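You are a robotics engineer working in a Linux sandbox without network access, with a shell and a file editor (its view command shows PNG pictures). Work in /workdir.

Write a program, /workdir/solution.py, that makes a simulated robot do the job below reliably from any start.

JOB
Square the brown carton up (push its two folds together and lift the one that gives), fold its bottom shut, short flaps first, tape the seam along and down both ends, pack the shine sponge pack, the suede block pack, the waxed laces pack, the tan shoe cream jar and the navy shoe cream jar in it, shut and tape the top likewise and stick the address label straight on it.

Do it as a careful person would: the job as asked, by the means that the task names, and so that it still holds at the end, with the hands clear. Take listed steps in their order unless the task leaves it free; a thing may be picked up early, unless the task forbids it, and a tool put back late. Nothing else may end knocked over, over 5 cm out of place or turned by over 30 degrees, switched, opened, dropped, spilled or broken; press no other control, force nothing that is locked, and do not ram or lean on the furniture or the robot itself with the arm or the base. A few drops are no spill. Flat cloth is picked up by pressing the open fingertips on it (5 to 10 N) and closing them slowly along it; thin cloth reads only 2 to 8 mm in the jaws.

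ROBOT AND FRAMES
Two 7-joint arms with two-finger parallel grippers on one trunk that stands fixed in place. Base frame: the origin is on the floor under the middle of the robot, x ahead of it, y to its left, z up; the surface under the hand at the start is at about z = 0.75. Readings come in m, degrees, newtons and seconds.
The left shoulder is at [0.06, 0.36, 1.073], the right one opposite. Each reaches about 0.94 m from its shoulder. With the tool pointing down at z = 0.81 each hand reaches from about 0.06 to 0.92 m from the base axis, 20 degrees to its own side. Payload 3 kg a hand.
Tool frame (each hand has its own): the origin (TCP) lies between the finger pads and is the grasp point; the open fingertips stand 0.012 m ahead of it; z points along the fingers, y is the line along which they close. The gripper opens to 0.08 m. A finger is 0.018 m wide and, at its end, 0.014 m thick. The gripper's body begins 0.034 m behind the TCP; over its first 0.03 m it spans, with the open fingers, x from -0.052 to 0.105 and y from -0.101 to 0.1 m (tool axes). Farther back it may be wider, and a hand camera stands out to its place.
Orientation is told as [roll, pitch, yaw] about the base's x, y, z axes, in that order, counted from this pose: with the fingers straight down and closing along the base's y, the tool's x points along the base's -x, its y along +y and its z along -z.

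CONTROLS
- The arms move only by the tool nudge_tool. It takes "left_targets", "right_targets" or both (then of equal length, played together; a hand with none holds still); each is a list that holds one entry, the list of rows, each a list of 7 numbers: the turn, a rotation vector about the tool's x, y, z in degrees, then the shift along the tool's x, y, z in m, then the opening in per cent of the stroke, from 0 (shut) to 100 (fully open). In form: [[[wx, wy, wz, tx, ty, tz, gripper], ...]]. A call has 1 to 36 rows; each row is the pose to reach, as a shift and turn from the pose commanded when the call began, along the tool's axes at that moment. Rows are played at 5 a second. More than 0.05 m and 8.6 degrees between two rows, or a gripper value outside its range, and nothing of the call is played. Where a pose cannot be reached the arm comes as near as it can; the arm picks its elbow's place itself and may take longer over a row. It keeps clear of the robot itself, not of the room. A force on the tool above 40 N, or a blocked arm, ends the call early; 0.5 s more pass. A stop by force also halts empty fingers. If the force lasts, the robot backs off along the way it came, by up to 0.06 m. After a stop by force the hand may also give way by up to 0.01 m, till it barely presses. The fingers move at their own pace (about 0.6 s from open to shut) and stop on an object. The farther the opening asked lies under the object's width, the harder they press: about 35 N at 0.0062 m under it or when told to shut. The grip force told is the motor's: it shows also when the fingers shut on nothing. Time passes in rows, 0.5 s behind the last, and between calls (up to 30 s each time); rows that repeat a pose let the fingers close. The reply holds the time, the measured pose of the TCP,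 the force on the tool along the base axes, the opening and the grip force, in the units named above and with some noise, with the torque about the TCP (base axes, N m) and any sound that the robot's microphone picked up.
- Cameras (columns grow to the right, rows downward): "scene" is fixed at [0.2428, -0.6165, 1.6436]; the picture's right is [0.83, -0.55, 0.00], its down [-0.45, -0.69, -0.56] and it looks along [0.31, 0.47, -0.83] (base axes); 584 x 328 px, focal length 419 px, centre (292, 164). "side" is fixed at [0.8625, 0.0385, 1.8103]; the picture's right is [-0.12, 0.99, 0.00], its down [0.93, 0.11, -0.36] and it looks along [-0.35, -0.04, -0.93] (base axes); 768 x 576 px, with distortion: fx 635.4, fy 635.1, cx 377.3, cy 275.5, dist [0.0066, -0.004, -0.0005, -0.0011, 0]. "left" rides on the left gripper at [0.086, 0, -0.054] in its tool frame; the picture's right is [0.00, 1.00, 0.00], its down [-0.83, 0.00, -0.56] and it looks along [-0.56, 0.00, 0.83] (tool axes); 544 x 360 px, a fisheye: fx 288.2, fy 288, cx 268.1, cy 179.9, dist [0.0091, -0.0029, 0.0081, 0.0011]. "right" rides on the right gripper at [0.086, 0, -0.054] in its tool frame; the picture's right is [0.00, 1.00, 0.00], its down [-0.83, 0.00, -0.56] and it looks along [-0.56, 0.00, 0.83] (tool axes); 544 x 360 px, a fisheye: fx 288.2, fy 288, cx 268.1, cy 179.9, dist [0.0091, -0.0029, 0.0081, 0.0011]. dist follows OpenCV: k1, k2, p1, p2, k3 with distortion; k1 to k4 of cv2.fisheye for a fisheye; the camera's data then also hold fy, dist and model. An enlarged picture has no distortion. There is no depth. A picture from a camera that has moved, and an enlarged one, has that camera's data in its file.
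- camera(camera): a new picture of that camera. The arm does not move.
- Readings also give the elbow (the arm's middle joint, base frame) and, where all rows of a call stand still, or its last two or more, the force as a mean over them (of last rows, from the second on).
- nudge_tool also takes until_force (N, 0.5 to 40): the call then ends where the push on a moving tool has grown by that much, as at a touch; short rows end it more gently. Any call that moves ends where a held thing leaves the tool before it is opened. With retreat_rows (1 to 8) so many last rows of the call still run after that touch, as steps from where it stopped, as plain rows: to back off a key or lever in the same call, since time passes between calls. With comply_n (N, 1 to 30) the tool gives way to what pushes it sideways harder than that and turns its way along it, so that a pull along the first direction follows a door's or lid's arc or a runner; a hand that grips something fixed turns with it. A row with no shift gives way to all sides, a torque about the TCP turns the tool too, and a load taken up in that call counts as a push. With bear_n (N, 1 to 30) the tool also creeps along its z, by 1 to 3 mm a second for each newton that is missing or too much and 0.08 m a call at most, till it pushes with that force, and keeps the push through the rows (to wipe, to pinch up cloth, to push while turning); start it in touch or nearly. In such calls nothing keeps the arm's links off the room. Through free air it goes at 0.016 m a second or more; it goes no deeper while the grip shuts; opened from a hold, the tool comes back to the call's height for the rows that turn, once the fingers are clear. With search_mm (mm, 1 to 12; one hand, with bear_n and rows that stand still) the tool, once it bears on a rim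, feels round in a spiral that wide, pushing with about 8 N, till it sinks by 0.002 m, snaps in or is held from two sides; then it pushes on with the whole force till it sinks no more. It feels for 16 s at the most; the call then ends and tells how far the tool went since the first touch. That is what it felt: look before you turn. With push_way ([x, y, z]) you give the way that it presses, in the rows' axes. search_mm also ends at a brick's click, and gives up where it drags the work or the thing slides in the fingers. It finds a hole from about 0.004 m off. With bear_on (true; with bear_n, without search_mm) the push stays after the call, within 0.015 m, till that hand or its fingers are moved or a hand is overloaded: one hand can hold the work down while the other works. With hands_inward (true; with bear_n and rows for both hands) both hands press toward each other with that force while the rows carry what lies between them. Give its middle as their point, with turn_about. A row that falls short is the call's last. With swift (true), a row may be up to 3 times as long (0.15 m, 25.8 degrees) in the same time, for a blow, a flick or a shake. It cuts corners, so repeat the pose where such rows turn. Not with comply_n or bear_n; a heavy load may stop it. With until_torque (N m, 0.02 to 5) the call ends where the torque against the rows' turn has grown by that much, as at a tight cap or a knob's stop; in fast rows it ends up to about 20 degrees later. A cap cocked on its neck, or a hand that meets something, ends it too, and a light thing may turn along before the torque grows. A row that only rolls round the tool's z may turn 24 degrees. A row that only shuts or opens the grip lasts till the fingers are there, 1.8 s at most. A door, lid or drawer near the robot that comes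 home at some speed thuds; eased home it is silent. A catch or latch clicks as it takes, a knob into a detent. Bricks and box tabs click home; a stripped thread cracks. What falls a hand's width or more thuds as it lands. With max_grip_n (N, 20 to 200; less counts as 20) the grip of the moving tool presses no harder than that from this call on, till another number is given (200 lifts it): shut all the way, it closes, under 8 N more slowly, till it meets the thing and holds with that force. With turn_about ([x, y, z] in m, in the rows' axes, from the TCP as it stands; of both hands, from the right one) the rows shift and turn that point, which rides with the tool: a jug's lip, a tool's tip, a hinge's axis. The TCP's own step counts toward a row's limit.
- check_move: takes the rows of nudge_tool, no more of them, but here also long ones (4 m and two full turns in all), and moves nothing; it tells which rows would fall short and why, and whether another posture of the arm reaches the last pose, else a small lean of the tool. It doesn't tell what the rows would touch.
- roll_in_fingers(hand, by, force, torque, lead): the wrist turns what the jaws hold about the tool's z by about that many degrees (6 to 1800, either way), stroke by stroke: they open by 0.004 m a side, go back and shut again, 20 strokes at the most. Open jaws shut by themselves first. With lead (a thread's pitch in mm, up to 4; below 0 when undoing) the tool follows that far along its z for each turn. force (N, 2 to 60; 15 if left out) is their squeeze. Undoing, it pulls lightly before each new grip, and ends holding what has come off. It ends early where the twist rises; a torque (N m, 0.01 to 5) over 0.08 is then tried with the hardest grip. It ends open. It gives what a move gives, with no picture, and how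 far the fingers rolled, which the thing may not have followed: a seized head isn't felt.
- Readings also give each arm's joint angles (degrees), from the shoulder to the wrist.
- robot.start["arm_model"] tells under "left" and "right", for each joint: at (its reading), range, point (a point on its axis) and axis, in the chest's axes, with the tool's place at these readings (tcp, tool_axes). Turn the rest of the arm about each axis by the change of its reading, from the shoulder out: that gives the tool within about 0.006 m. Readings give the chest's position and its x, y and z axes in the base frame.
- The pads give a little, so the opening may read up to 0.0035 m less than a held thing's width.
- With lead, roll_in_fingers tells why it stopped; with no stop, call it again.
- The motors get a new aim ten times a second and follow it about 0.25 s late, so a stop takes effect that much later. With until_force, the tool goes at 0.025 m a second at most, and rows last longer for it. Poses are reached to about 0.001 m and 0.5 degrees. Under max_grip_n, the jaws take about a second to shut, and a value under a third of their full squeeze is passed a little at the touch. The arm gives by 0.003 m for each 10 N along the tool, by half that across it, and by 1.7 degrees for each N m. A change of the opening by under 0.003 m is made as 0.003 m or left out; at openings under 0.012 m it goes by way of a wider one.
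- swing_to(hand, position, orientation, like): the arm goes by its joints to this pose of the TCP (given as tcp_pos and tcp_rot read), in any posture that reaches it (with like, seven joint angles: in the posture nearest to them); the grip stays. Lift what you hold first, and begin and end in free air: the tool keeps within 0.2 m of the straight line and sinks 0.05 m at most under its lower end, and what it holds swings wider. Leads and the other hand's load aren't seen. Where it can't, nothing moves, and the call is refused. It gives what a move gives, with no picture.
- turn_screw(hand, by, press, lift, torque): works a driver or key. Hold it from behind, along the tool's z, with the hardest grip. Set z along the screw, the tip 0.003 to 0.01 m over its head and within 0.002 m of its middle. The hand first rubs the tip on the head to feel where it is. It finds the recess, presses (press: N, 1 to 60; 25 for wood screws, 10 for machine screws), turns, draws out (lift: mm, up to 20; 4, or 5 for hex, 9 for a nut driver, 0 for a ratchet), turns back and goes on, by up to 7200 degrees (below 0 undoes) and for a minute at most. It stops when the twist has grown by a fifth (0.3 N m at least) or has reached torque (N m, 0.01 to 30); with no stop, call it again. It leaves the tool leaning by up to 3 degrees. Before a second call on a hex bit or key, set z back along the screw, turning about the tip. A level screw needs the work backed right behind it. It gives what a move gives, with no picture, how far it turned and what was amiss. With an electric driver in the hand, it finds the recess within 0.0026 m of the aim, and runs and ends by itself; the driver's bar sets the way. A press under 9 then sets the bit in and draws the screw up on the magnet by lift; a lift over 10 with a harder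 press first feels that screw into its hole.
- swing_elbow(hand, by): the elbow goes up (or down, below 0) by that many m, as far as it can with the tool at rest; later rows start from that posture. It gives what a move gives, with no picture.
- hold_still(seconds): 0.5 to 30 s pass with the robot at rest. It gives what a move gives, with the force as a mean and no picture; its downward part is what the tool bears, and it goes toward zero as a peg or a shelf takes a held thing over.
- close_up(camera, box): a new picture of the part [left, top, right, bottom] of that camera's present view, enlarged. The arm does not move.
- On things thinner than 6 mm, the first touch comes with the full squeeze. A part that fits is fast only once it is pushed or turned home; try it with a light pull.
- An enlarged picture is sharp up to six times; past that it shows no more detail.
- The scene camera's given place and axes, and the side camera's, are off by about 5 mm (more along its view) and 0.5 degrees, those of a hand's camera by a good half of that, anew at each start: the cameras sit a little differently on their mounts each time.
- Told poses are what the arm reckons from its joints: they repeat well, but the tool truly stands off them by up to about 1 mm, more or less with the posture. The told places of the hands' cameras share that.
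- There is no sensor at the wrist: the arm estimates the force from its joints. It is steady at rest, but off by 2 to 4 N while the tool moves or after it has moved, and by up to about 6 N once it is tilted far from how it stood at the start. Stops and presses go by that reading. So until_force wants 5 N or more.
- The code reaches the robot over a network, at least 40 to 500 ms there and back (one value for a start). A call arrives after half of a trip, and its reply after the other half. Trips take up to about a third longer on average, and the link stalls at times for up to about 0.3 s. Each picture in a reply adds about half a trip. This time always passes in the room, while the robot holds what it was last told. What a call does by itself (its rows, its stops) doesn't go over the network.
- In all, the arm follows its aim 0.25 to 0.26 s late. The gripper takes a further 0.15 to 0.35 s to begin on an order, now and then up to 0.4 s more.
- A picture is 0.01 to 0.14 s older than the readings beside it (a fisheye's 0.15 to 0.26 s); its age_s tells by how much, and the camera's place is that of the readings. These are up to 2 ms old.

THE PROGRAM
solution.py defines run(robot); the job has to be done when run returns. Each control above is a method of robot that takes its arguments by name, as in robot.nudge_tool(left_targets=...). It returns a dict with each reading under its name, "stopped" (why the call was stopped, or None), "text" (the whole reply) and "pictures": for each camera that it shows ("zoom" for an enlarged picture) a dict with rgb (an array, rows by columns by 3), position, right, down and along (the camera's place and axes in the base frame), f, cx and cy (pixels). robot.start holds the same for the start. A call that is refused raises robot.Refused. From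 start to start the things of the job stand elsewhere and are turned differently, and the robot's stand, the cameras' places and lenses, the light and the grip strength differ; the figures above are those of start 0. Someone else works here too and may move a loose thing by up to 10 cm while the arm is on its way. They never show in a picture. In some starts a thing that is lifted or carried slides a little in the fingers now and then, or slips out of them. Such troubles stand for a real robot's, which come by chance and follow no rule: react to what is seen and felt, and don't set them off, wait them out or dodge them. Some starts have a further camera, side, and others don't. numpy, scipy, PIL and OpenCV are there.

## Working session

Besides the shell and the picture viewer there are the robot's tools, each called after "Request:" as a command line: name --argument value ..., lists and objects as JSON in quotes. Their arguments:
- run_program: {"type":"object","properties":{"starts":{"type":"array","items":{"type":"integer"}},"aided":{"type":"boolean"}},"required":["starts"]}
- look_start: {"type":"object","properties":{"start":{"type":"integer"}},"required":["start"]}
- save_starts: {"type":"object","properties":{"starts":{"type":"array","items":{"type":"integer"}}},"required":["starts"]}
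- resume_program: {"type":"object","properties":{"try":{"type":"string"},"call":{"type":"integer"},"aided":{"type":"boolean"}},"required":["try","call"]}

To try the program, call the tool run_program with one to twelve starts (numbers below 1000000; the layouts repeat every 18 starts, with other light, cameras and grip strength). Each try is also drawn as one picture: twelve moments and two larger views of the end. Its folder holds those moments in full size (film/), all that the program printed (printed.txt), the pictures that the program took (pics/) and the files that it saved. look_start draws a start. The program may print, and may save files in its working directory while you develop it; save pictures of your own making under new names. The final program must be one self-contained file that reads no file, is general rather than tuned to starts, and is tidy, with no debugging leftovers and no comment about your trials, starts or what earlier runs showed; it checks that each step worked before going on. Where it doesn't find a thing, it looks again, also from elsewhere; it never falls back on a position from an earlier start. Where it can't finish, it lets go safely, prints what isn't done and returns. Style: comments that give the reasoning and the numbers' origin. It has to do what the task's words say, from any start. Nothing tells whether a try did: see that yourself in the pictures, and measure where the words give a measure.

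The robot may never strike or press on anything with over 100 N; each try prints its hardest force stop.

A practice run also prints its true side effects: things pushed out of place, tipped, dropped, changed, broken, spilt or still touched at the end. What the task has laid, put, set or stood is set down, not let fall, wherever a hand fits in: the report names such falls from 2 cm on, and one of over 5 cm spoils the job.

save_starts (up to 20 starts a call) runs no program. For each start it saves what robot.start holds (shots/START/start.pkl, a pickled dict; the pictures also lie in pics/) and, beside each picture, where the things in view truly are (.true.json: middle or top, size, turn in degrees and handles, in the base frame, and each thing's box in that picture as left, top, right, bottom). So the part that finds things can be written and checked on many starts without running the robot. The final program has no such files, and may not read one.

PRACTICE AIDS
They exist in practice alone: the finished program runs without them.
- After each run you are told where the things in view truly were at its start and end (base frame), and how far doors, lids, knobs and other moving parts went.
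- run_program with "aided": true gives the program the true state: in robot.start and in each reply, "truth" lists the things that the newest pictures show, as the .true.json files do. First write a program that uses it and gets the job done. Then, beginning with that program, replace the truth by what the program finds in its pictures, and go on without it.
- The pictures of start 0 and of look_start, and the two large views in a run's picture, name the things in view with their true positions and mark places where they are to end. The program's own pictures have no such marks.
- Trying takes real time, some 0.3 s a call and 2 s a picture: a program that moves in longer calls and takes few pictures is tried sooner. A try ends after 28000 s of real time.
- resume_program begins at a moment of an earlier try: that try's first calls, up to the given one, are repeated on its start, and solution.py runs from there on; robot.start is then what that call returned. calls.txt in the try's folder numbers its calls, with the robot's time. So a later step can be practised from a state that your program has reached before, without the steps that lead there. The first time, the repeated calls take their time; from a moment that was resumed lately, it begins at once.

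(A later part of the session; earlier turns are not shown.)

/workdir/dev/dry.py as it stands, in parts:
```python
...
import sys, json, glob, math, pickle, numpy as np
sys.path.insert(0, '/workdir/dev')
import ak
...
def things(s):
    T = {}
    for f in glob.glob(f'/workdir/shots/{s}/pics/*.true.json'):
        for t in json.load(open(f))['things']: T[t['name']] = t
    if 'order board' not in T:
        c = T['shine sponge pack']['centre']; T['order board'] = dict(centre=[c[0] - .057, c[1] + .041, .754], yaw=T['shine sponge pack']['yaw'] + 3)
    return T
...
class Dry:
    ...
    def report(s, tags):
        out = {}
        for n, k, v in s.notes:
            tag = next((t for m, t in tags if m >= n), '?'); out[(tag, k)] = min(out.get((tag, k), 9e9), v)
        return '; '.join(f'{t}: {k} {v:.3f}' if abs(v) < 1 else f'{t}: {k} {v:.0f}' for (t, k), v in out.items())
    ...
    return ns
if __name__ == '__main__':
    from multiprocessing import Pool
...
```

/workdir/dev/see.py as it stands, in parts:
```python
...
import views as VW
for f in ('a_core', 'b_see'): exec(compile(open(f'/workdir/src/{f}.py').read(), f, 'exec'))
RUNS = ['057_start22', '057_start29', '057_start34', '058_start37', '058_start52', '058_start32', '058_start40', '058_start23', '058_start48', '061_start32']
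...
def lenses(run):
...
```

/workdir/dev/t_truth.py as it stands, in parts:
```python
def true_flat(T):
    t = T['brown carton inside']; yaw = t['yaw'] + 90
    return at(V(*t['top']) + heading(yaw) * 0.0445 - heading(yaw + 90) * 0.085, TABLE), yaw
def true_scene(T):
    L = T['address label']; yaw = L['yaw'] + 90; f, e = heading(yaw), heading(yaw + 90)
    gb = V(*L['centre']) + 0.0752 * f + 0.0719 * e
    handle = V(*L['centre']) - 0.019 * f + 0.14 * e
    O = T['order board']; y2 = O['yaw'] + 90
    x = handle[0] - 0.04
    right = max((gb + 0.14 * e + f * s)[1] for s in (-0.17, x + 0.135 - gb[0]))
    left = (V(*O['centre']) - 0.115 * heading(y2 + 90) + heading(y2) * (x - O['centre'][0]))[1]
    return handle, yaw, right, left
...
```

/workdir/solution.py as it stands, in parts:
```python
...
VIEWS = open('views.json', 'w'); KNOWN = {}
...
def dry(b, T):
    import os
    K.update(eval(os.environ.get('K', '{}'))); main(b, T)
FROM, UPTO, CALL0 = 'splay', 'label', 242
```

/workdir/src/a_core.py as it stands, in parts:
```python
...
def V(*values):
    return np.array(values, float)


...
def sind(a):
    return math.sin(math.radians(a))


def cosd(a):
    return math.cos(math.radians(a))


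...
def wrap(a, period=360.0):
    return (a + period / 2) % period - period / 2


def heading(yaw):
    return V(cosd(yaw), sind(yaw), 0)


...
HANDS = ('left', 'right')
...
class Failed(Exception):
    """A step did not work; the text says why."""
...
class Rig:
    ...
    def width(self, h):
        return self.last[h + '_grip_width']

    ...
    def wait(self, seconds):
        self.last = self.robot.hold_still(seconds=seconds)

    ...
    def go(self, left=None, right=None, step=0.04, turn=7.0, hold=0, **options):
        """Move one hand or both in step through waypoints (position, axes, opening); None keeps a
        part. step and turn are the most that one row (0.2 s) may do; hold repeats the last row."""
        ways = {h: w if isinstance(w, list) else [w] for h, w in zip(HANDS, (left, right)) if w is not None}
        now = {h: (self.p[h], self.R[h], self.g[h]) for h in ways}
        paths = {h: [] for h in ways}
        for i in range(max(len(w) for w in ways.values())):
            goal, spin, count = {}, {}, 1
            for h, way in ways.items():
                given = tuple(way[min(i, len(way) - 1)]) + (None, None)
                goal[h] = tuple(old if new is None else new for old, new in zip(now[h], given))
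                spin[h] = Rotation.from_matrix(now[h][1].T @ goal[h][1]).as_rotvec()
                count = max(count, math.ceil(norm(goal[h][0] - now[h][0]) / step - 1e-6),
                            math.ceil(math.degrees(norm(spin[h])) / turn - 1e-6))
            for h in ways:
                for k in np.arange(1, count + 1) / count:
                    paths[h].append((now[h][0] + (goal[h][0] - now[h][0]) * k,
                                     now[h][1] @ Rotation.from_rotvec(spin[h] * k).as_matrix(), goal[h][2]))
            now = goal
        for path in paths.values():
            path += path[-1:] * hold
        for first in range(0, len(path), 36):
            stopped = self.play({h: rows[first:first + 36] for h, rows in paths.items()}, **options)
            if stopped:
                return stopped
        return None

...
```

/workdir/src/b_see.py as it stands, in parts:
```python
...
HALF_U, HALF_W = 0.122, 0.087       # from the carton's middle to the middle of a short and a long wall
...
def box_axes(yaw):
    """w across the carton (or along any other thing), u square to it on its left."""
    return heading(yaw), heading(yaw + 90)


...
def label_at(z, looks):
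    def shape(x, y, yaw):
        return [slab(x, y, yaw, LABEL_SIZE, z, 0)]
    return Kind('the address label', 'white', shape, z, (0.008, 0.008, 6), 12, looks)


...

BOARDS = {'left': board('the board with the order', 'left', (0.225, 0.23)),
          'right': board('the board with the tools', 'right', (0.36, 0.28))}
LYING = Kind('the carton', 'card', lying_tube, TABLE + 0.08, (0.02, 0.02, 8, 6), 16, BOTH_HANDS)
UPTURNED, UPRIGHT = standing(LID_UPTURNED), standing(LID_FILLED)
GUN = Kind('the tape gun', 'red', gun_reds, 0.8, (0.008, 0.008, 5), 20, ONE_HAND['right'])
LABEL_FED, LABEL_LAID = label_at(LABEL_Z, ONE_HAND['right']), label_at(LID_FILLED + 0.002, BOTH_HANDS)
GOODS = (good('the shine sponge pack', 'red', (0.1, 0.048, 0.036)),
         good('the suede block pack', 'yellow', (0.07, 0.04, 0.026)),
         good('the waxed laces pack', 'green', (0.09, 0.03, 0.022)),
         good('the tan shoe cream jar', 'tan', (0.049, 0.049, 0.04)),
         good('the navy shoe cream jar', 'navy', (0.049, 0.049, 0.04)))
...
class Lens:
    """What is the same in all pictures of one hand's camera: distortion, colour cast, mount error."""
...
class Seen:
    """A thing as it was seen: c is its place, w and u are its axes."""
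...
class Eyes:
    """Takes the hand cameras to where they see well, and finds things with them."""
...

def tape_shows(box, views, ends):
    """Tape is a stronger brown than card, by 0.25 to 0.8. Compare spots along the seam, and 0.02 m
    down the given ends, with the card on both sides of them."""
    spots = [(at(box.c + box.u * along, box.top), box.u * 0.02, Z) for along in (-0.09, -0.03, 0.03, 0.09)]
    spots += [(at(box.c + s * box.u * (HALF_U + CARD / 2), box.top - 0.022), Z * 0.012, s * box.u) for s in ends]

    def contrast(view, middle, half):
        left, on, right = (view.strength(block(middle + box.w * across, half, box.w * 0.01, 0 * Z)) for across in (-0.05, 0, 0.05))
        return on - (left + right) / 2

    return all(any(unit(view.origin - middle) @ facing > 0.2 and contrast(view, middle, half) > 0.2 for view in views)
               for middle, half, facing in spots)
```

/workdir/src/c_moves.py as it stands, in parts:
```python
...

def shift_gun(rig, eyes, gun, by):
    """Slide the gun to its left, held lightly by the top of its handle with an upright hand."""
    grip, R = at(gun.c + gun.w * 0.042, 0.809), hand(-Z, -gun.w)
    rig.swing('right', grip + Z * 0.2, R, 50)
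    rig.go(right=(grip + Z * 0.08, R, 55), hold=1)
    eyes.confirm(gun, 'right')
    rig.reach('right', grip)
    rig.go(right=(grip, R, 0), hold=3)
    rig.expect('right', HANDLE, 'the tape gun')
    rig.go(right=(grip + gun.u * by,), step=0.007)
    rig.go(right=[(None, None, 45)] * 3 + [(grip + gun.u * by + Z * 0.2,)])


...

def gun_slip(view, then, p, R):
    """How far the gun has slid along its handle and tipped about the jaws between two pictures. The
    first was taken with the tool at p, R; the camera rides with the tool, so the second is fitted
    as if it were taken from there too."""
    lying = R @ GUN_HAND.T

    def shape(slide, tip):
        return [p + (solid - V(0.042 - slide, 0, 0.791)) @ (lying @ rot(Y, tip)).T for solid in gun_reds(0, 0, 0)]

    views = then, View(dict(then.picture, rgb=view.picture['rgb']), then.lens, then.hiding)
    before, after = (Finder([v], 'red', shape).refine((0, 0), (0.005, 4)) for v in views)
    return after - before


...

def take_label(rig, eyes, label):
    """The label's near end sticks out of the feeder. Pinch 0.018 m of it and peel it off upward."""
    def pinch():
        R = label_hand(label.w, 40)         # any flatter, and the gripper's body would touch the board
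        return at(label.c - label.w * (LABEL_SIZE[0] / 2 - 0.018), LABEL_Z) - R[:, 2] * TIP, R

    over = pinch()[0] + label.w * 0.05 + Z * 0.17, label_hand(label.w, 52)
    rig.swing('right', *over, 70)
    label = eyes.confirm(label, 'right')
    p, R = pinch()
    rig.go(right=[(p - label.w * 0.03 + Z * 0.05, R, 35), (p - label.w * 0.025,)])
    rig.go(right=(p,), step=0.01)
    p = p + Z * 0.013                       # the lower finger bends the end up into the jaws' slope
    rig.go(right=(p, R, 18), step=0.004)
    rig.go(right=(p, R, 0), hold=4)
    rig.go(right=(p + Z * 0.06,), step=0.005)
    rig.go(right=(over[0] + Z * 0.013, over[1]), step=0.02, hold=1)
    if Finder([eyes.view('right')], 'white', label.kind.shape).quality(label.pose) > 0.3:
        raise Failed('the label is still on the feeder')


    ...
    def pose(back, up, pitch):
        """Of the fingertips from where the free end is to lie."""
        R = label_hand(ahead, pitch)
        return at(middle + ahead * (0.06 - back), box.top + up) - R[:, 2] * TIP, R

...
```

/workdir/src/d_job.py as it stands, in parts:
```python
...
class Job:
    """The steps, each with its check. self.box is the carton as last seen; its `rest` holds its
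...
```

```bash
cd /workdir; cat > dev/tail.py <<'EOF'


# ======================= development tail =======================
import sys as _sys, json as _json, pickle as _pickle, base64 as _b64, time as _time, traceback as _tb
LOG = open('log.txt', 'w'); VIEWS = open('views.json', 'w'); KNOWN = {}; NOW = dict(n=0, step='', depth=0)
def log(*a): print(*a, file=LOG, flush=True)
_SKIP = {'play', 'go', 'follow', 'swing', 'swing_both', 'wait', 'elbow', 'park', 'reach', 'view', 'call', 'along', '<listcomp>', '<genexpr>', '<lambda>', '<dictcomp>', 'aim', 'look', '_where', '__init__', 'expect', 'wrapped'}
def _where():
    f = _sys._getframe(1)
    while f and f.f_code.co_name in _SKIP: f = f.f_back
    return f'{f.f_code.co_name}:{f.f_lineno}' if f else '?'
def _hand(L, h):
    return ' '.join(str(x).replace(' ', '') for x in (h[0], [round(v, 3) for v in L[h + '_tcp_pos']], [round(v) for v in L[h + '_tcp_rot']], 'F', [round(v) for v in L[h + '_ft_force']], 'T', [round(v, 1) for v in L[h + '_torque']], 'w', L[h + '_grip_width'], 'q', [round(v) for v in L[h + '_joint angles']]))
class Counted:
    def __init__(s, r): s._r = r; s.start = r.start; s.Refused = r.Refused; s.last = r.start
    def __getattr__(s, k):
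        f = getattr(s._r, k)
        def call(**kw):
            NOW['n'] += 1; n = NOW['n']
            try: L = f(**kw)
            except s.Refused as e: log(f'[{n}] {k} {_where()} REFUSED {e}'); raise
            KNOWN.update({t['name']: dict(t, n=n) for t in L.get('truth') or []})
            if k == 'camera':
                print(_json.dumps(dict(n=n, camera=kw['camera'], tag=NOW['step'] + ' ' + _where(), truth=L.get('truth'), state={a: v for a, v in s.last.items() if a.split('_')[0] in HANDS}), default=lambda a: np.asarray(a).tolist()), file=VIEWS, flush=True)
                log(f'[{n}] pic {kw["camera"]} {_where()}')
            else:
                s.last = L; hs = [kw['hand']] if 'hand' in kw else [h for h in HANDS if h + '_targets' in kw] or HANDS
                sound = [l for l in L['text'].split('\n') if 'sound' in l.lower() or 'heard' in l.lower()]
                log(f'[{n}] {k[:5]} {_where()} t={L.get("time")} {"STOP " + L["stopped"][:100] if L.get("stopped") else ""} {" ".join(sound)[:100]} | ' + ' | '.join(_hand(L, h) for h in hs))
            return L
        return call
def _true(kind):
    T = KNOWN; name = kind.name[4:]
    try:
        if name == 'carton':
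            th = ([t['now'] if 'back' not in n else 180 - t['now'] for n, t in sorted(T.items(), key=lambda i: -i[1]['n']) if n.endswith('wall')] + [90])[0]; t = T['brown carton']; F = V(*t['centre'])
            if kind is LYING: return np.r_[F[:2], t['yaw'] + 90, th], t['n']
            yaw = wrap(t['yaw'] + 65, 180) + 25; w, u = box_axes(yaw); s = 1 if F[2] > 0.85 else -1
            return np.r_[(F + s * HALF_W * (w * sind(th) - u * cosd(th)))[:2], yaw, th], t['n']
        if name == 'tape gun': t = T['red tape gun']; return np.r_[t['handles'][0][:2], t['yaw']], t['n']
        t = T[name]; return np.r_[t['centre'][:2], t['yaw'] + 90 * (name == 'address label')], t['n']
    except KeyError: return None, 0
def _seen(s):
    true, n = _true(s.kind); text = f'{s.kind.name[4:]}{ {LYING: "/L", UPTURNED: "/D", UPRIGHT: "/U"}.get(s.kind, "")} ({s.pose[0]:.3f},{s.pose[1]:.3f}) ' + ' '.join(f'{v:.1f}' if abs(v) > 1.5 or i == 0 else f'{v:.3f}' for i, v in enumerate(s.pose[2:])) + f' q={s.quality:.2f}'
    if true is not None:
        e = s.pose[:len(true)] - true; e[2] = wrap(e[2], 180)
        text += f'  err {e[0] * 1e3:.1f},{e[1] * 1e3:.1f}mm ' + ' '.join(f'{v:.1f}' for v in e[2:]) + (f' (old {NOW["n"] - n})' if NOW['n'] - n > 4 else '')
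        if s.kind in (UPTURNED, UPRIGHT): text += ' ' + ','.join(f"{k[13:].replace(' flap', '').replace('bottom', 'b').replace('top', 't').replace(' ', '')}={t['now']:.0f}" for k, t in KNOWN.items() if k.endswith('flap') and 'now' in t and NOW['n'] - t['n'] < 4 and ('bottom' in k) == (s.kind is UPTURNED))
    return text
def _wrap(f, name, text):
    def wrapped(*a, **k):
        NOW['depth'] += 1; t0 = _time.process_time()
        try: r = f(*a, **k)
        finally: NOW['depth'] -= 1
        if NOW['depth'] == 0 or name != 'fit': log(f'[{NOW["n"]}] SEE {name} {_where()} {text(r)} cpu={_time.process_time() - t0:.1f}')
        elif not r: log(f'[{NOW["n"]}]   (fit {text(r)})')
        return r
    return wrapped
fit = _wrap(fit, 'fit', _seen); Eyes.find = _wrap(Eyes.find, 'find', _seen); Eyes.confirm = _wrap(Eyes.confirm, 'confirm', _seen)
tape_shows = _wrap(tape_shows, 'tape', str); gun_slip = _wrap(gun_slip, 'slip', lambda r: str(np.round(r, 4)))
def _failed(self, *a):
    Exception.__init__(self, *a); f = _sys._getframe(1)
    log(f'[{NOW["n"]}] FAULT {_where()} {a[0]}', _seen(f.f_locals['now']) if f.f_code.co_name == 'confirm' else '')
Failed.__init__ = _failed
KINDS = dict(LYING=LYING, UPTURNED=UPTURNED, UPRIGHT=UPRIGHT, GUN=GUN, LABEL_FED=LABEL_FED, LABEL_LAID=LABEL_LAID, **{f'G{i}': k for i, k in enumerate(GOODS)}, **BOARDS)
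def _pack(v):
    if isinstance(v, Seen): return ('seen', next(n for n, k in KINDS.items() if k is v.kind), v.pose)
    if isinstance(v, list): return [_pack(x) for x in v]
    if isinstance(v, dict): return {k: _pack(x) for k, x in v.items()}
    return v
class _NoFinder:
    views = []
    def quality(self, pose): return 0.7
def _unpack(v):
    if isinstance(v, tuple) and len(v) == 3 and isinstance(v[0], str): return Seen(KINDS[v[1]], _NoFinder(), v[2])
    if isinstance(v, list): return [_unpack(x) for x in v]
    if isinstance(v, dict): return {k: _unpack(x) for k, x in v.items()}
    return v
_steps, _run = Job.steps, run
def _logged_steps(job):
    def wrapped_step(i, what, f):
        def step():
            NOW['step'] = f's{i}'
            if i: job.rig.wait(0.5)
            log(f'=== step {i} {what} begins after call {NOW["n"]} t={job.rig.last.get("time")}')
            _pickle.dump(dict(n=NOW['n'], job={k: _pack(v) for k, v in vars(job).items() if k not in ('rig', 'eyes', 'faults')}, rig=(job.rig.p, job.rig.R, job.rig.g), lenses={h: (l.mount, l.cast) for h, l in job.eyes.lenses.items()}), open(f'state{i}.pkl', 'wb'))
            f()
            if i == 0: log('   places', {k: v.round(3).tolist() for k, v in vars(job).items() if isinstance(v, np.ndarray)}, {h: (np.degrees(l.mount[:3]).round(2).tolist(), (l.mount[3:] * 1e3).round(1).tolist(), sum(len(p[1]) for p in l.pairs)) for h, l in job.eyes.lenses.items()})
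        return step
    if STATE:
        S = _pickle.loads(_b64.b64decode(STATE)); NOW['n'] = S['n']; vars(job).update(_unpack(S['job'])); job.rig.p, job.rig.R, job.rig.g = S['rig']; init = Lens.__init__
        for h in HANDS: job.eyes.view(h); job.eyes.lenses[h].mount, job.eyes.lenses[h].cast = S['lenses'][h]
    return [(what, wrapped_step(i, what, f)) for i, (what, f) in enumerate(_steps(job))][FROM:UPTO + 1]
Job.steps = _logged_steps
def run(robot):
    try: _run(Counted(robot))
    except Exception: log(_tb.format_exc()); raise
    log(f'=== end after call {NOW["n"]} cpu={_time.process_time():.0f}')
EOF
cat > dev/b.sh <<'EOF'
#!/bin/bash
# usage: b.sh final | b.sh dev [from upto [run]] ; extra dev code in tmp/extra.py if EXTRA=1
cd /workdir; cat src/a_core.py src/b_see.py src/c_moves.py src/d_job.py > solution.py
if [ "$1" != final ]; then
  cat dev/tail.py >> solution.py; S=""
  [ -n "$4" ] && S=$(base64 -w0 runs/$4/state$2.pkl) && grep "=== step $2 " runs/$4/log.txt
  echo "FROM, UPTO, STATE = ${2:-0}, ${3:-99}, '$S'" >> solution.py
  [ -n "$EXTRA" ] && cat $EXTRA >> solution.py
fi
python3 -m py_compile solution.py && echo built $@
EOF
cat > dev/logs.sh <<'EOF'
#!/bin/bash
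# usage: logs.sh nruns|run... : G=regex N=lines W=width
cd /workdir
if [[ "$1" =~ ^[0-9]{1,2}$ ]]; then RS=$(ls -d runs/* | sort -V | tail -$1); else RS=$(for r in "$@"; do ls -d runs/$r*; done); fi
for R in $RS; do echo "== $R"; grep -E "${G:-SEE|FAULT|STOP|REFUSED|===|\(fit|Error|places|line [0-9]}" $R/log.txt | grep -vE "${X:-^$}" | sed -E "${Q:-s/ q \[[^]]*\]//g}; s/ cpu=[0-9.]+$//" | cut -c1-${W:-220} | tail -${N:-200}; done
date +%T
EOF
cat > dev/dry2.py <<'EOF'
"""Dry run of the final program with the perception stubbed."""
import sys, os, math, numpy as np; sys.path.insert(0, '/workdir/dev')
from dry import *
def one(s):
    ns = {}
    for f in ('a_core', 'b_see', 'c_moves', 'd_job'): exec(compile(open(f'/workdir/src/{f}.py').read(), f, 'exec'), ns)
    exec(open('/workdir/dev/t_truth.py').read(), ns)
    r = Dry(s); r.fore = 0.06; T = r.T; V, heading, Seen = ns['V'], ns['heading'], ns['Seen']; tags = []
    c, yaw = ns['true_flat'](T); handle, gyaw, _, _ = ns['true_scene'](T); L = T['address label']; O = T['order board']
    gb = V(*L['centre']) + 0.0752 * heading(gyaw) + 0.0719 * heading(gyaw + 90)
    W = {'flat': np.r_[(c + heading(yaw + 90) * 0.085)[:2], yaw, 2], 'the tape gun': np.r_[handle[:2], gyaw], 'the board with the tools': np.r_[gb[:2], gyaw, 1], 'the board with the order': np.r_[O['centre'][:2], ns['wrap'](O['yaw'] + 90, 90), 1]}
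    class F:
        def __init__(s, views=(), *a): s.views = list(views)
        def quality(s, pose): return 0.7 if isinstance(pose, np.ndarray) and s.views else 0
    class L_:
        mount = np.zeros(6)
        def match(s, *a): pass
        def calibrate(s, d): pass
    class Vw:
        origin = V(0, 0, 1); picture = None
        def __init__(s, l): s.lens = l
        def anew(s): return s
    def view(self, h): r.n += 1; return Vw(self.lenses.setdefault(h, L_()))
    def fit(kind, views, guess, reach, turn=None):
        p = np.array(guess, float)
        if kind is ns['LYING'] and 'flat' in W: p = W['flat']
        elif kind is ns['LABEL_FED']: p = np.r_[L['centre'][:2], gyaw]
        elif kind in ns['GOODS']: t = T[kind.name[4:]]; p = np.r_[t['centre'][:2], ns['wrap'](t['yaw'], 180) * (kind.most is None)]
        elif kind.name in W: p = W[kind.name]
        return Seen(kind, F(views), p)
    ns['Eyes'].view = view; ns['fit'] = fit; ns['Eyes'].confirm = lambda self, seen, *h: seen; ns['Finder'] = lambda *a: F(); ns['tape_shows'] = lambda b, v, ends: bool(ends); ns['gun_slip'] = lambda *a: (0, 0)
    held = {}
    def holds(self, h, width): held[h] = width; return True
    ns['Rig'].holds = holds; ns['Rig'].width = lambda self, h: self.last[h + '_grip_width'] or held.get(h, 0)
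    def tagged(name, ignore=()):
        f = ns[name]
        def g(*a, **k):
            tags.append((r.n, 'look>' + name)); keep = set(r.ignore); r.ignore |= set(ignore)
            if name == 'pack': keep |= {a[2].kind.name.split()[1]}; r.ignore |= keep
            out = f(*a, **k); tags.append((r.n, name)); r.ignore = keep; W.pop('flat', None)
            if name == 'shift_gun':
                d = a[2].u * a[3]; W['the tape gun'] = W['the tape gun'] + d
                for n in ('gun', 'handle'): c_, h_, y_ = r.O[n]; r.O[n] = (c_ + d, h_, y_)
            return out
        ns[name] = g
    for n in 'slide_flat open_flat stand_up carry_open fold_short fold_long splay_near_flap carry_shut turn_over pack lay_label press_label'.split(): tagged(n)
    tagged('shift_gun', ('gun', 'handle')); tagged('tape', ('gun', 'handle')); tagged('take_label', ('feeder',))
    faults = []; init = Exception.__init__
    def failed(self, *a): init(self, *a); faults.append(f'{tags[-1:]} {a[0]}')
    ns['Failed'].__init__ = failed
    ns['run'](r); tags.append((r.n, 'end'))
    return f'{s:2d} t={r.t:.0f} n={r.n} {r.report(tags)} {faults[:3] or ""}'
if __name__ == '__main__':
    from multiprocessing import Pool
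    layouts = range(18) if sys.argv[1] == 'all' else [int(v) for v in sys.argv[1].split(',')]
    with Pool(2) as pool:
        for line in pool.imap(one, layouts): print(line, flush=True)
EOF
chmod +x dev/*.sh; time python3 dev/dry2.py 4,11
```

```text
multiprocessing.pool.RemoteTraceback: 
"""
Traceback (most recent call last):
  File "/workdir/dev/dry2.py", line 51, in one
    ns['run'](r); tags.append((r.n, 'end'))
    ~~~~~~~~~^^^
  File "d_job", line 282, in run
  File "d_job", line 145, in open_carton
  File "d_job", line 47, in achieve
  File "d_job", line 136, in act
  File "d_job", line 47, in achieve
  File "d_job", line 136, in <lambda>
  File "/workdir/dev/dry2.py", line 40, in g
    out = f(*a, **k); tags.append((r.n, name)); r.ignore = keep; W.pop('flat', None)
  File "c_moves", line 21, in slide_flat
  File "a_core", line 228, in go
IndexError: tuple index out of range
"""

The above exception was the direct cause of the following exception:

Traceback (most recent call last):
  File "/workdir/dev/dry2.py", line 57, in <module>
    for line in pool.imap(one, layouts): print(line, flush=True)
                ~~~~~~~~~^^^^^^^^^^^^^^
IndexError: tuple index out of range

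real	0m1.854s
user	0m3.006s
sys	0m0.128s
```

```bash
cd /workdir; sed -i 's/+ (None, None)$/+ (None,) * 3/' src/a_core.py; grep -n "None,) \* 3" src/a_core.py; time python3 dev/dry2.py all 2>&1 | tail -30
```

```text
220:                given = tuple(way[min(i, len(way) - 1)]) + (None,) * 3
 0 t=910 n=389 look>slide_flat: r swing sinks -0.141; look>slide_flat: l swing sinks -0.143; open_flat: r hits gun 0.005; tape: r limit j2 0.500; turn_over: r hits gun 0.003; pack: l limit j7 0.500; carry_open: l limit j7 0.610 
 1 t=910 n=389 look>slide_flat: r swing sinks -0.103; look>slide_flat: l swing sinks -0.132; tape: r limit j2 0.500; pack: l swing sinks -0.056; carry_open: l limit j7 1 
 2 t=905 n=388 look>slide_flat: r swing sinks -0.125; look>slide_flat: l swing sinks -0.124; tape: r limit j2 1; pack: l limit j7 0.500 
 3 t=909 n=389 look>slide_flat: r swing sinks -0.108; look>slide_flat: l swing sinks -0.163; tape: r limit j2 0.500; pack: l limit j7 0.500; carry_open: l limit j7 0.607 
 4 t=911 n=389 look>slide_flat: r swing sinks -0.140; look>slide_flat: l swing sinks -0.133; open_flat: r hits gun -0.000; tape: r limit j2 0.500; turn_over: r hits gun 0.003; pack: l limit j7 0.500; carry_open: l limit j7 0.646 
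 5 t=905 n=387 look>slide_flat: r swing sinks -0.128; look>slide_flat: l swing sinks -0.155; tape: r limit j2 2; turn_over: r hits gun 0.001; pack: l limit j7 0.500; take_label: r limit j5 2 
 6 t=906 n=388 look>slide_flat: r swing sinks -0.114; look>slide_flat: l swing sinks -0.144; tape: r limit j2 0.500; pack: l limit j7 0.500; carry_open: l limit j7 0.630 
 7 t=909 n=389 look>slide_flat: r swing sinks -0.100; look>slide_flat: l swing sinks -0.112; tape: r limit j2 0.500; pack: l swing sinks -0.057; carry_open: l limit j7 0.801 
 8 t=909 n=388 look>slide_flat: r swing sinks -0.094; look>slide_flat: l swing sinks -0.160; tape: r limit j2 2; pack: l limit j7 0.500; carry_open: l limit j7 0.670 
 9 t=907 n=388 look>slide_flat: r swing sinks -0.106; look>slide_flat: l swing sinks -0.124; tape: r limit j2 0.702; pack: l limit j7 0.500; carry_open: l limit j7 0.624 
10 t=909 n=389 look>slide_flat: r swing sinks -0.111; look>slide_flat: l swing sinks -0.146; tape: r limit j2 0.542; turn_over: r hits gun 0.003; pack: l limit j7 0.500; carry_open: l limit j7 0.608 
11 t=907 n=388 look>slide_flat: r swing sinks -0.098; look>slide_flat: l swing sinks -0.117; tape: r limit j2 2; pack: l limit j7 0.500 
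12 t=906 n=387 look>slide_flat: r swing sinks -0.111; look>slide_flat: l swing sinks -0.150; tape: r limit j2 0.500; pack: l limit j7 0.500; tape: r limit j5 2 
13 t=910 n=389 look>slide_flat: r swing sinks -0.134; look>slide_flat: l swing sinks -0.154; open_flat: r hits gun 0.002; tape: r limit j2 0.578; pack: l limit j7 0.500; carry_open: l limit j7 0.710 
14 t=906 n=387 look>slide_flat: r swing sinks -0.122; look>slide_flat: l swing sinks -0.153; tape: r limit j2 0.500; tape: r limit j5 2 
15 t=909 n=388 look>slide_flat: r swing sinks -0.151; look>slide_flat: l swing sinks -0.155; tape: r limit j2 2; pack: l limit j7 0.500; carry_open: l limit j7 0.687 
16 t=903 n=387 look>slide_flat: r swing sinks -0.149; look>slide_flat: l swing sinks -0.148; tape: r limit j2 0.500; tape: r limit j5 0.919 
17 t=909 n=389 look>slide_flat: r swing sinks -0.101; look>slide_flat: l swing sinks -0.155; tape: r limit j2 0.500; pack: l limit j7 0.500; carry_open: l limit j7 0.735 
real	1m46.744s
user	3m26.990s
sys	0m0.132s
```

```bash
cd /workdir; grep -n "^GOODS" -A7 dev/old/c_job.py; grep -n "^def pack" -A32 dev/old/c_job.py; grep -n "^def aim\|^def watch\|^def survey\|^def overview" -A14 dev/old/b_see.py dev/old/c_job.py | cut -c1-220 | head -90
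```

```text
350:GOODS = (('shine sponge pack', 0, .048, .036, .022, .032, .754), ('suede block pack', 180, .04, .026, .028, .032, .79), ('waxed laces pack', 180, .03, .022, .026, .032, .816),
351-         ('tan shoe cream jar', 90, .049, .04, -.054, -.047, .771), ('navy shoe cream jar', 90, .049, .04, -.052, -.048, .7945))
352-
353-
354-def label_hand(ahead, pitch):
355-    """Pads on a plane that slopes down along `ahead` by pitch."""
356-    return hand(ahead * cosd(pitch) - Z * sind(pitch), np.cross(Z, ahead) * K['lside'])
357-
330:def pack(b, c, yaw, item, camera_yaw, width, height, w_in, w_at, bottom, jar):
331-    w, u = box_axes(yaw); toward = heading(camera_yaw); tilt = 7 if jar else 0
332-    R = hand(leaning(toward, tilt), toward)
333-    ahead = 0.003 if jar else 0.005     # the fingers take it this far off its middle, toward the camera
334-    P = at(item + toward * ahead, 0.759 + height + TIP - (0.010 if jar else 0.016))
335-    opening = min(100, (width + 0.024) / 0.0008)
336-    b.swing('left', at(P, 1.02), R, K['psw']); show(b, 'p over')
337-    b.go(left=(P + Z * 0.06, R, opening)); b.picture('left', 'p hover')
338-    b.go(left=(P,), step=0.015)
339-    b.go(left=(P, R, 0), hold=5, max_grip_n=20); show(b, 'p shut')
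340-    side = w if jar else -w
341-    R2 = hand(leaning(side, tilt), side); Q = at(c + w * w_at + side * ahead, P[2] - 0.759 + bottom); Q0 = Q + w * (w_in - w_at)
342-    b.go(left=(P + Z * 0.05,), step=0.015)
343-    b.go(left=[(at(P, 1.02),), (at(Q0, 1.02), R2)]); show(b, 'p above'); b.picture('left', 'p above')
344-    b.go(left=(Q0 + Z * 0.05,), step=0.02)
345-    b.go(left=[(Q0 + Z * 0.011,), (Q + Z * 0.003,), (Q,)], step=0.005, hold=1); show(b, 'p down')
346-    b.go(left=[(None, None, (width + 0.012) / 0.0008)] * 4 + [(Q + Z * 0.05,)], step=0.015)
347-    b.go(left=(at(Q, 1.02), None, 100), max_grip_n=200); show(b, 'p off'); b.picture('left', 'p in')
348-
349-
350-GOODS = (('shine sponge pack', 0, .048, .036, .022, .032, .754), ('suede block pack', 180, .04, .026, .028, .032, .79), ('waxed laces pack', 180, .03, .022, .026, .032, .816),
351-         ('tan shoe cream jar', 90, .049, .04, -.054, -.047, .771), ('navy shoe cream jar', 90, .049, .04, -.052, -.048, .7945))
352-
353-
354-def label_hand(ahead, pitch):
355-    """Pads on a plane that slopes down along `ahead` by pitch."""
356-    return hand(ahead * cosd(pitch) - Z * sind(pitch), np.cross(Z, ahead) * K['lside'])
357-
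358-
359-def take_label(b, L, yaw):
360-    f, e = box_axes(yaw); pitch = K['lp']
361-    R = label_hand(f, pitch)
362-    P = L - f * (0.057 - 0.018) - R[:, 2] * TIP
dev/old/c_job.py:11:def aim(b, h, target, azimuth, down, far, swivel=45):
dev/old/c_job.py-12-    """Bring the hand's camera `far` from the target, on its side `azimuth`, looking `down` degrees off the vertical."""
dev/old/c_job.py-13-    home = math.degrees(math.atan2(*(SHOULDER[h] - target)[1::-1]))
dev/old/c_job.py-14-    for nearer in (0, 0.1, 0.2, 0.35, 0.5, 1):
dev/old/c_job.py-15-        side, tilt = heading(azimuth + wrap(home - azimuth) * nearer), down + max(0, 40 - down) * nearer
dev/old/c_job.py-16-        R = hand(leaning(side, tilt - CAMERA_TILT), side)
dev/old/c_job.py-17-        p = target + (side * sind(tilt) + Z * cosd(tilt)) * far - R @ CAMERA_AT
dev/old/c_job.py-18-        if any(True for q in postures(h, p, R, swivel)):
dev/old/c_job.py-19-            break
dev/old/c_job.py-20-    b.swing(h, p, R, swivel); show(b, f'aim {nearer or ""}')
dev/old/c_job.py-21-    if b.g[h] < 99: b.go(**{h: (None, None, 100)})
dev/old/c_job.py-22-
dev/old/c_job.py-23-
dev/old/c_job.py:24:def watch(b, c, top, tag=''):
dev/old/c_job.py-25-    for h in sorted(HANDS, key=lambda h: norm(b.p[h] - at(c, top))): aim(b, h, at(c, max(TABLE + 0.03, top - 0.06)), SIDE[h] * K['waz'], 36, 0.46, K['wsw'])
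dev/old/c_job.py-26-    return [b.picture(h, tag) for h in HANDS]
dev/old/c_job.py-27-
dev/old/c_job.py-28-
dev/old/c_job.py:29:def overview(b):
dev/old/c_job.py-30-    for h in HANDS: aim(b, h, V(0.62, 0.17 * SIDE[h], TABLE), 165 * SIDE[h], 22, 0.5); b.picture(h, 'overview')
dev/old/c_job.py-31-
dev/old/c_job.py-32-
dev/old/c_job.py:33:def survey(b, c):
dev/old/c_job.py-34-    out = []
dev/old/c_job.py-35-    for h in HANDS:
dev/old/c_job.py-36-        for dx, dy, azimuth, down, far in K['sv']:
dev/old/c_job.py-37-            aim(b, h, c + V(dx, dy * SIDE[h], 0), azimuth * SIDE[h], down, far); out.append(b.picture(h, 'survey'))
dev/old/c_job.py-38-    return out
dev/old/c_job.py-39-
dev/old/c_job.py-40-
dev/old/c_job.py-41-def hover(b, tag, hands=HANDS):
dev/old/c_job.py-42-    for h in hands: b.picture(h, 'hover ' + tag)
dev/old/c_job.py-43-
dev/old/c_job.py-44-
dev/old/c_job.py-45-def slide_flat(b, c, yaw, to):
dev/old/c_job.py-46-    """c: middle of the flat"""
dev/old/c_job.py-47-    def poses(c, yaw, z):
```

```bash
cd /workdir; cat > tmp/q1.py <<'EOF'
import sys; sys.path.insert(0,'/workdir/dev')
import dry2, dry, numpy as np
note = dry.Dry.note
last=[None]
def n2(s,k,v):
    note(s,k,v)
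    f=sys._getframe(1); st=[]
    while f:
        if f.f_code.co_filename in ('c_moves','d_job','b_see'): st.append(f'{f.f_code.co_name}:{f.f_lineno}')
        f=f.f_back
    if (s.n,k)!=last[0] and ('sink' in k or 'j7' in k): print(s.n,k,round(v,3),st[:3], np.round(s.q['left' if k[0]=='l' else 'right']))
    last[0]=(s.n,k)
dry.Dry.note=n2
print(dry2.one(int(sys.argv[1])))
EOF
python3 tmp/q1.py 1
```

```text
1 r swing sinks -0.103 ['survey:76', 'run:282'] [-99.  49. 113. 119. -44.  86.  27.]
2 l swing sinks -0.132 ['survey:76', 'run:282'] [-99.  49. 113. 119. -44.  86.  27.]
204 l swing sinks -0.056 ['pack:424', 'act:243', 'achieve:47'] [ -4.  14.  20. 109.  -6.  58. 105.]
276 l limit j7 1.348 ['carry_open:127', 'act:159', 'achieve:47'] [-32.  35.  72. 127. -45.  51. 118.]
277 l limit j7 1.204 ['carry_open:129', 'act:159', 'achieve:47'] [-32.  35.  72. 127. -45.  51. 118.]
 1 t=910 n=389 look>slide_flat: r swing sinks -0.103; look>slide_flat: l swing sinks -0.132; tape: r limit j2 0.500; pack: l swing sinks -0.056; carry_open: l limit j7 1 
```

```bash
cd /workdir; python3 tmp/q1.py 4 | tail -12; python3 tmp/q1.py 12 | tail -8; python3 - <<'EOF'
import sys; sys.path.insert(0,'dev')
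import dry
for s in range(18):
    T=dry.things(s); o=T['order board']['centre']
    print(s, 'board',[round(v,3) for v in o[:2]],T['order board']['yaw'], [(n.split()[0], round(t['centre'][0]-o[0],3), round(t['centre'][1]-o[1],3), t['yaw']) for n,t in sorted(T.items()) if 'pack' in n or 'jar' in n])
EOF
```

```text
1 r swing sinks -0.14 ['survey:76', 'run:282'] [-99.  49. 113. 119. -44.  86.  27.]
2 l swing sinks -0.133 ['survey:76', 'run:282'] [-99.  49. 113. 119. -44.  86.  27.]
205 l limit j7 0.678 ['pack:425', 'act:243', 'achieve:47'] [-53.  27.  54. 134. -39.  36. 118.]
206 l limit j7 0.5 ['pack:428', 'act:243', 'achieve:47'] [-50.  28.  51. 134. -40.  34. 118.]
207 l limit j7 0.5 ['pack:429', 'act:243', 'achieve:47'] [-35.  30.  34. 133. -39.  27. 118.]
208 l limit j7 1.874 ['pack:436', 'act:243', 'achieve:47'] [-37.  29.  36. 133. -37.  28. 117.]
276 l limit j7 0.788 ['carry_open:127', 'act:159', 'achieve:47'] [-33.  36.  72. 127. -45.  51. 118.]
277 l limit j7 0.646 ['carry_open:129', 'act:159', 'achieve:47'] [-33.  36.  72. 127. -46.  51. 118.]
 4 t=911 n=389 look>slide_flat: r swing sinks -0.140; look>slide_flat: l swing sinks -0.133; open_flat: r hits gun -0.000; tape: r limit j2 0.500; turn_over: r hits gun 0.003; pack: l limit j7 0.500; carry_open: l limit j7 0.646 
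1 r swing sinks -0.111 ['survey:76', 'run:282'] [-99.  49. 113. 119. -44.  86.  27.]
2 l swing sinks -0.15 ['survey:76', 'run:282'] [-99.  49. 113. 119. -44.  86.  27.]
205 l limit j7 2.607 ['pack:425', 'act:243', 'achieve:47'] [-25.  48.  49.  82. -37.  67. 116.]
206 l limit j7 0.5 ['pack:428', 'act:243', 'achieve:47'] [-22.  56.  43.  84. -42.  58. 118.]
207 l limit j7 0.5 ['pack:429', 'act:243', 'achieve:47'] [-19.  59.  39.  82. -42.  53. 118.]
208 l limit j7 0.65 ['pack:436', 'act:243', 'achieve:47'] [-19.  58.  39.  83. -41.  54. 118.]
209 l limit j7 2.001 ['pack:437', 'act:243', 'achieve:47'] [-22.  52.  43.  84. -38.  60. 117.]
12 t=906 n=387 look>slide_flat: r swing sinks -0.111; look>slide_flat: l swing sinks -0.150; tape: r limit j2 0.500; pack: l limit j7 0.500; tape: r limit j5 2 
0 board [0.496, 0.324] -94.0 [('navy', -0.068, 0.0, -94.0), ('shine', 0.055, -0.044, -97.0), ('suede', 0.057, 0.061, -1.0), ('tan', -0.062, 0.08, -94.0), ('waxed', -0.053, -0.079, -4.0)]
1 board [0.592, 0.249] -91.0 [('navy', -0.068, -0.004, -91.0), ('shine', 0.057, -0.041, -94.0), ('suede', 0.053, 0.064, 2.0), ('tan', -0.067, 0.076, -91.0), ('waxed', -0.049, -0.082, -1.0)]
2 board [0.648, 0.371] -89.0 [('navy', -0.068, -0.006, -89.0), ('shine', 0.058, -0.039, -92.0), ('suede', 0.051, 0.066, 4.0), ('tan', -0.069, 0.074, -89.0), ('waxed', -0.047, -0.084, 1.0)]
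3 board [0.605, 0.321] -90.0 [('navy', -0.068, -0.006, -90.0), ('shine', 0.057, -0.041, -93.0), ('suede', 0.052, 0.064, 3.0), ('tan', -0.068, 0.074, -90.0), ('waxed', -0.048, -0.084, 0.0)]
4 board [0.508, 0.37] -90.0 [('navy', -0.068, -0.005, -90.0), ('shine', 0.057, -0.04, -93.0), ('suede', 0.052, 0.065, 3.0), ('tan', -0.068, 0.075, -90.0), ('waxed', -0.048, -0.083, 0.0)]
5 board [0.499, 0.369] -93.0 [('navy', -0.068, -0.001, -93.0), ('shine', 0.055, -0.043, -96.0), ('suede', 0.056, 0.062, 0.0), ('tan', -0.063, 0.079, -93.0), ('waxed', -0.052, -0.08, -3.0)]
6 board [0.602, 0.352] -88.0 [('navy', -0.067, -0.008, -88.0), ('shine', 0.06, -0.038, -91.0), ('suede', 0.05, 0.067, 5.0), ('tan', -0.07, 0.072, -88.0), ('waxed', -0.043, -0.085, 2.0)]
7 board [0.592, 0.271] -86.0 [('navy', -0.067, -0.009, -86.0), ('shine', 0.06, -0.037, -89.0), ('suede', 0.048, 0.068, 7.0), ('tan', -0.072, 0.07, -86.0), ('waxed', -0.043, -0.086, 4.0)]
8 board [0.598, 0.29] -97.0 [('navy', -0.068, 0.003, -97.0), ('shine', 0.052, -0.047, -100.0), ('suede', 0.06, 0.058, -4.0), ('tan', -0.058, 0.083, -97.0), ('waxed', -0.057, -0.077, -7.0)]
9 board [0.605, 0.315] -93.0 [('navy', -0.068, -0.001, -93.0), ('shine', 0.055, -0.044, -96.0), ('suede', 0.056, 0.061, 0.0), ('tan', -0.063, 0.078, -93.0), ('waxed', -0.053, -0.081, -3.0)]
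10 board [0.555, 0.32] -90.0 [('navy', -0.068, -0.005, -90.0), ('shine', 0.057, -0.04, -93.0), ('suede', 0.052, 0.065, 3.0), ('tan', -0.068, 0.075, -90.0), ('waxed', -0.048, -0.083, 0.0)]
11 board [0.639, 0.381] -89.0 [('navy', -0.067, -0.007, -89.0), ('shine', 0.059, -0.039, -92.0), ('suede', 0.051, 0.066, 4.0), ('tan', -0.069, 0.073, -89.0), ('waxed', -0.045, -0.085, 1.0)]
12 board [0.705, 0.277] -90.0 [('navy', -0.067, -0.005, -90.0), ('shine', 0.058, -0.041, -93.0), ('suede', 0.053, 0.064, 3.0), ('tan', -0.067, 0.075, -90.0), ('waxed', -0.048, -0.083, 0.0)]
13 board [0.604, 0.281] -91.0 [('navy', -0.067, -0.003, -91.0), ('shine', 0.057, -0.041, -94.0), ('suede', 0.054, 0.065, 2.0), ('tan', -0.066, 0.077, -91.0), ('waxed', -0.049, -0.082, -1.0)]
14 board [0.698, 0.265] -91.0 [('navy', -0.067, -0.004, -91.0), ('shine', 0.057, -0.041, -94.0), ('suede', 0.053, 0.064, 2.0), ('tan', -0.066, 0.076, -91.0), ('waxed', -0.048, -0.082, -1.0)]
15 board [0.606, 0.284] -90.0 [('navy', -0.067, -0.005, -90.0), ('shine', 0.058, -0.039, -93.0), ('suede', 0.052, 0.066, 3.0), ('tan', -0.068, 0.075, -90.0), ('waxed', -0.047, -0.083, 0.0)]
16 board [0.702, 0.221] -86.0 [('navy', -0.067, -0.01, -86.0), ('shine', 0.06, -0.035, -89.0), ('suede', 0.047, 0.069, 7.0), ('tan', -0.073, 0.07, -86.0), ('waxed', -0.042, -0.086, 4.0)]
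17 board [0.548, 0.281] -90.0 [('navy', -0.068, -0.006, -90.0), ('shine', 0.057, -0.041, -93.0), ('suede', 0.052, 0.064, 3.0), ('tan', -0.068, 0.074, -90.0), ('waxed', -0.048, -0.084, 0.0)]
```

```bash
cd /workdir; dev/b.sh dev
```

```text
built dev
```

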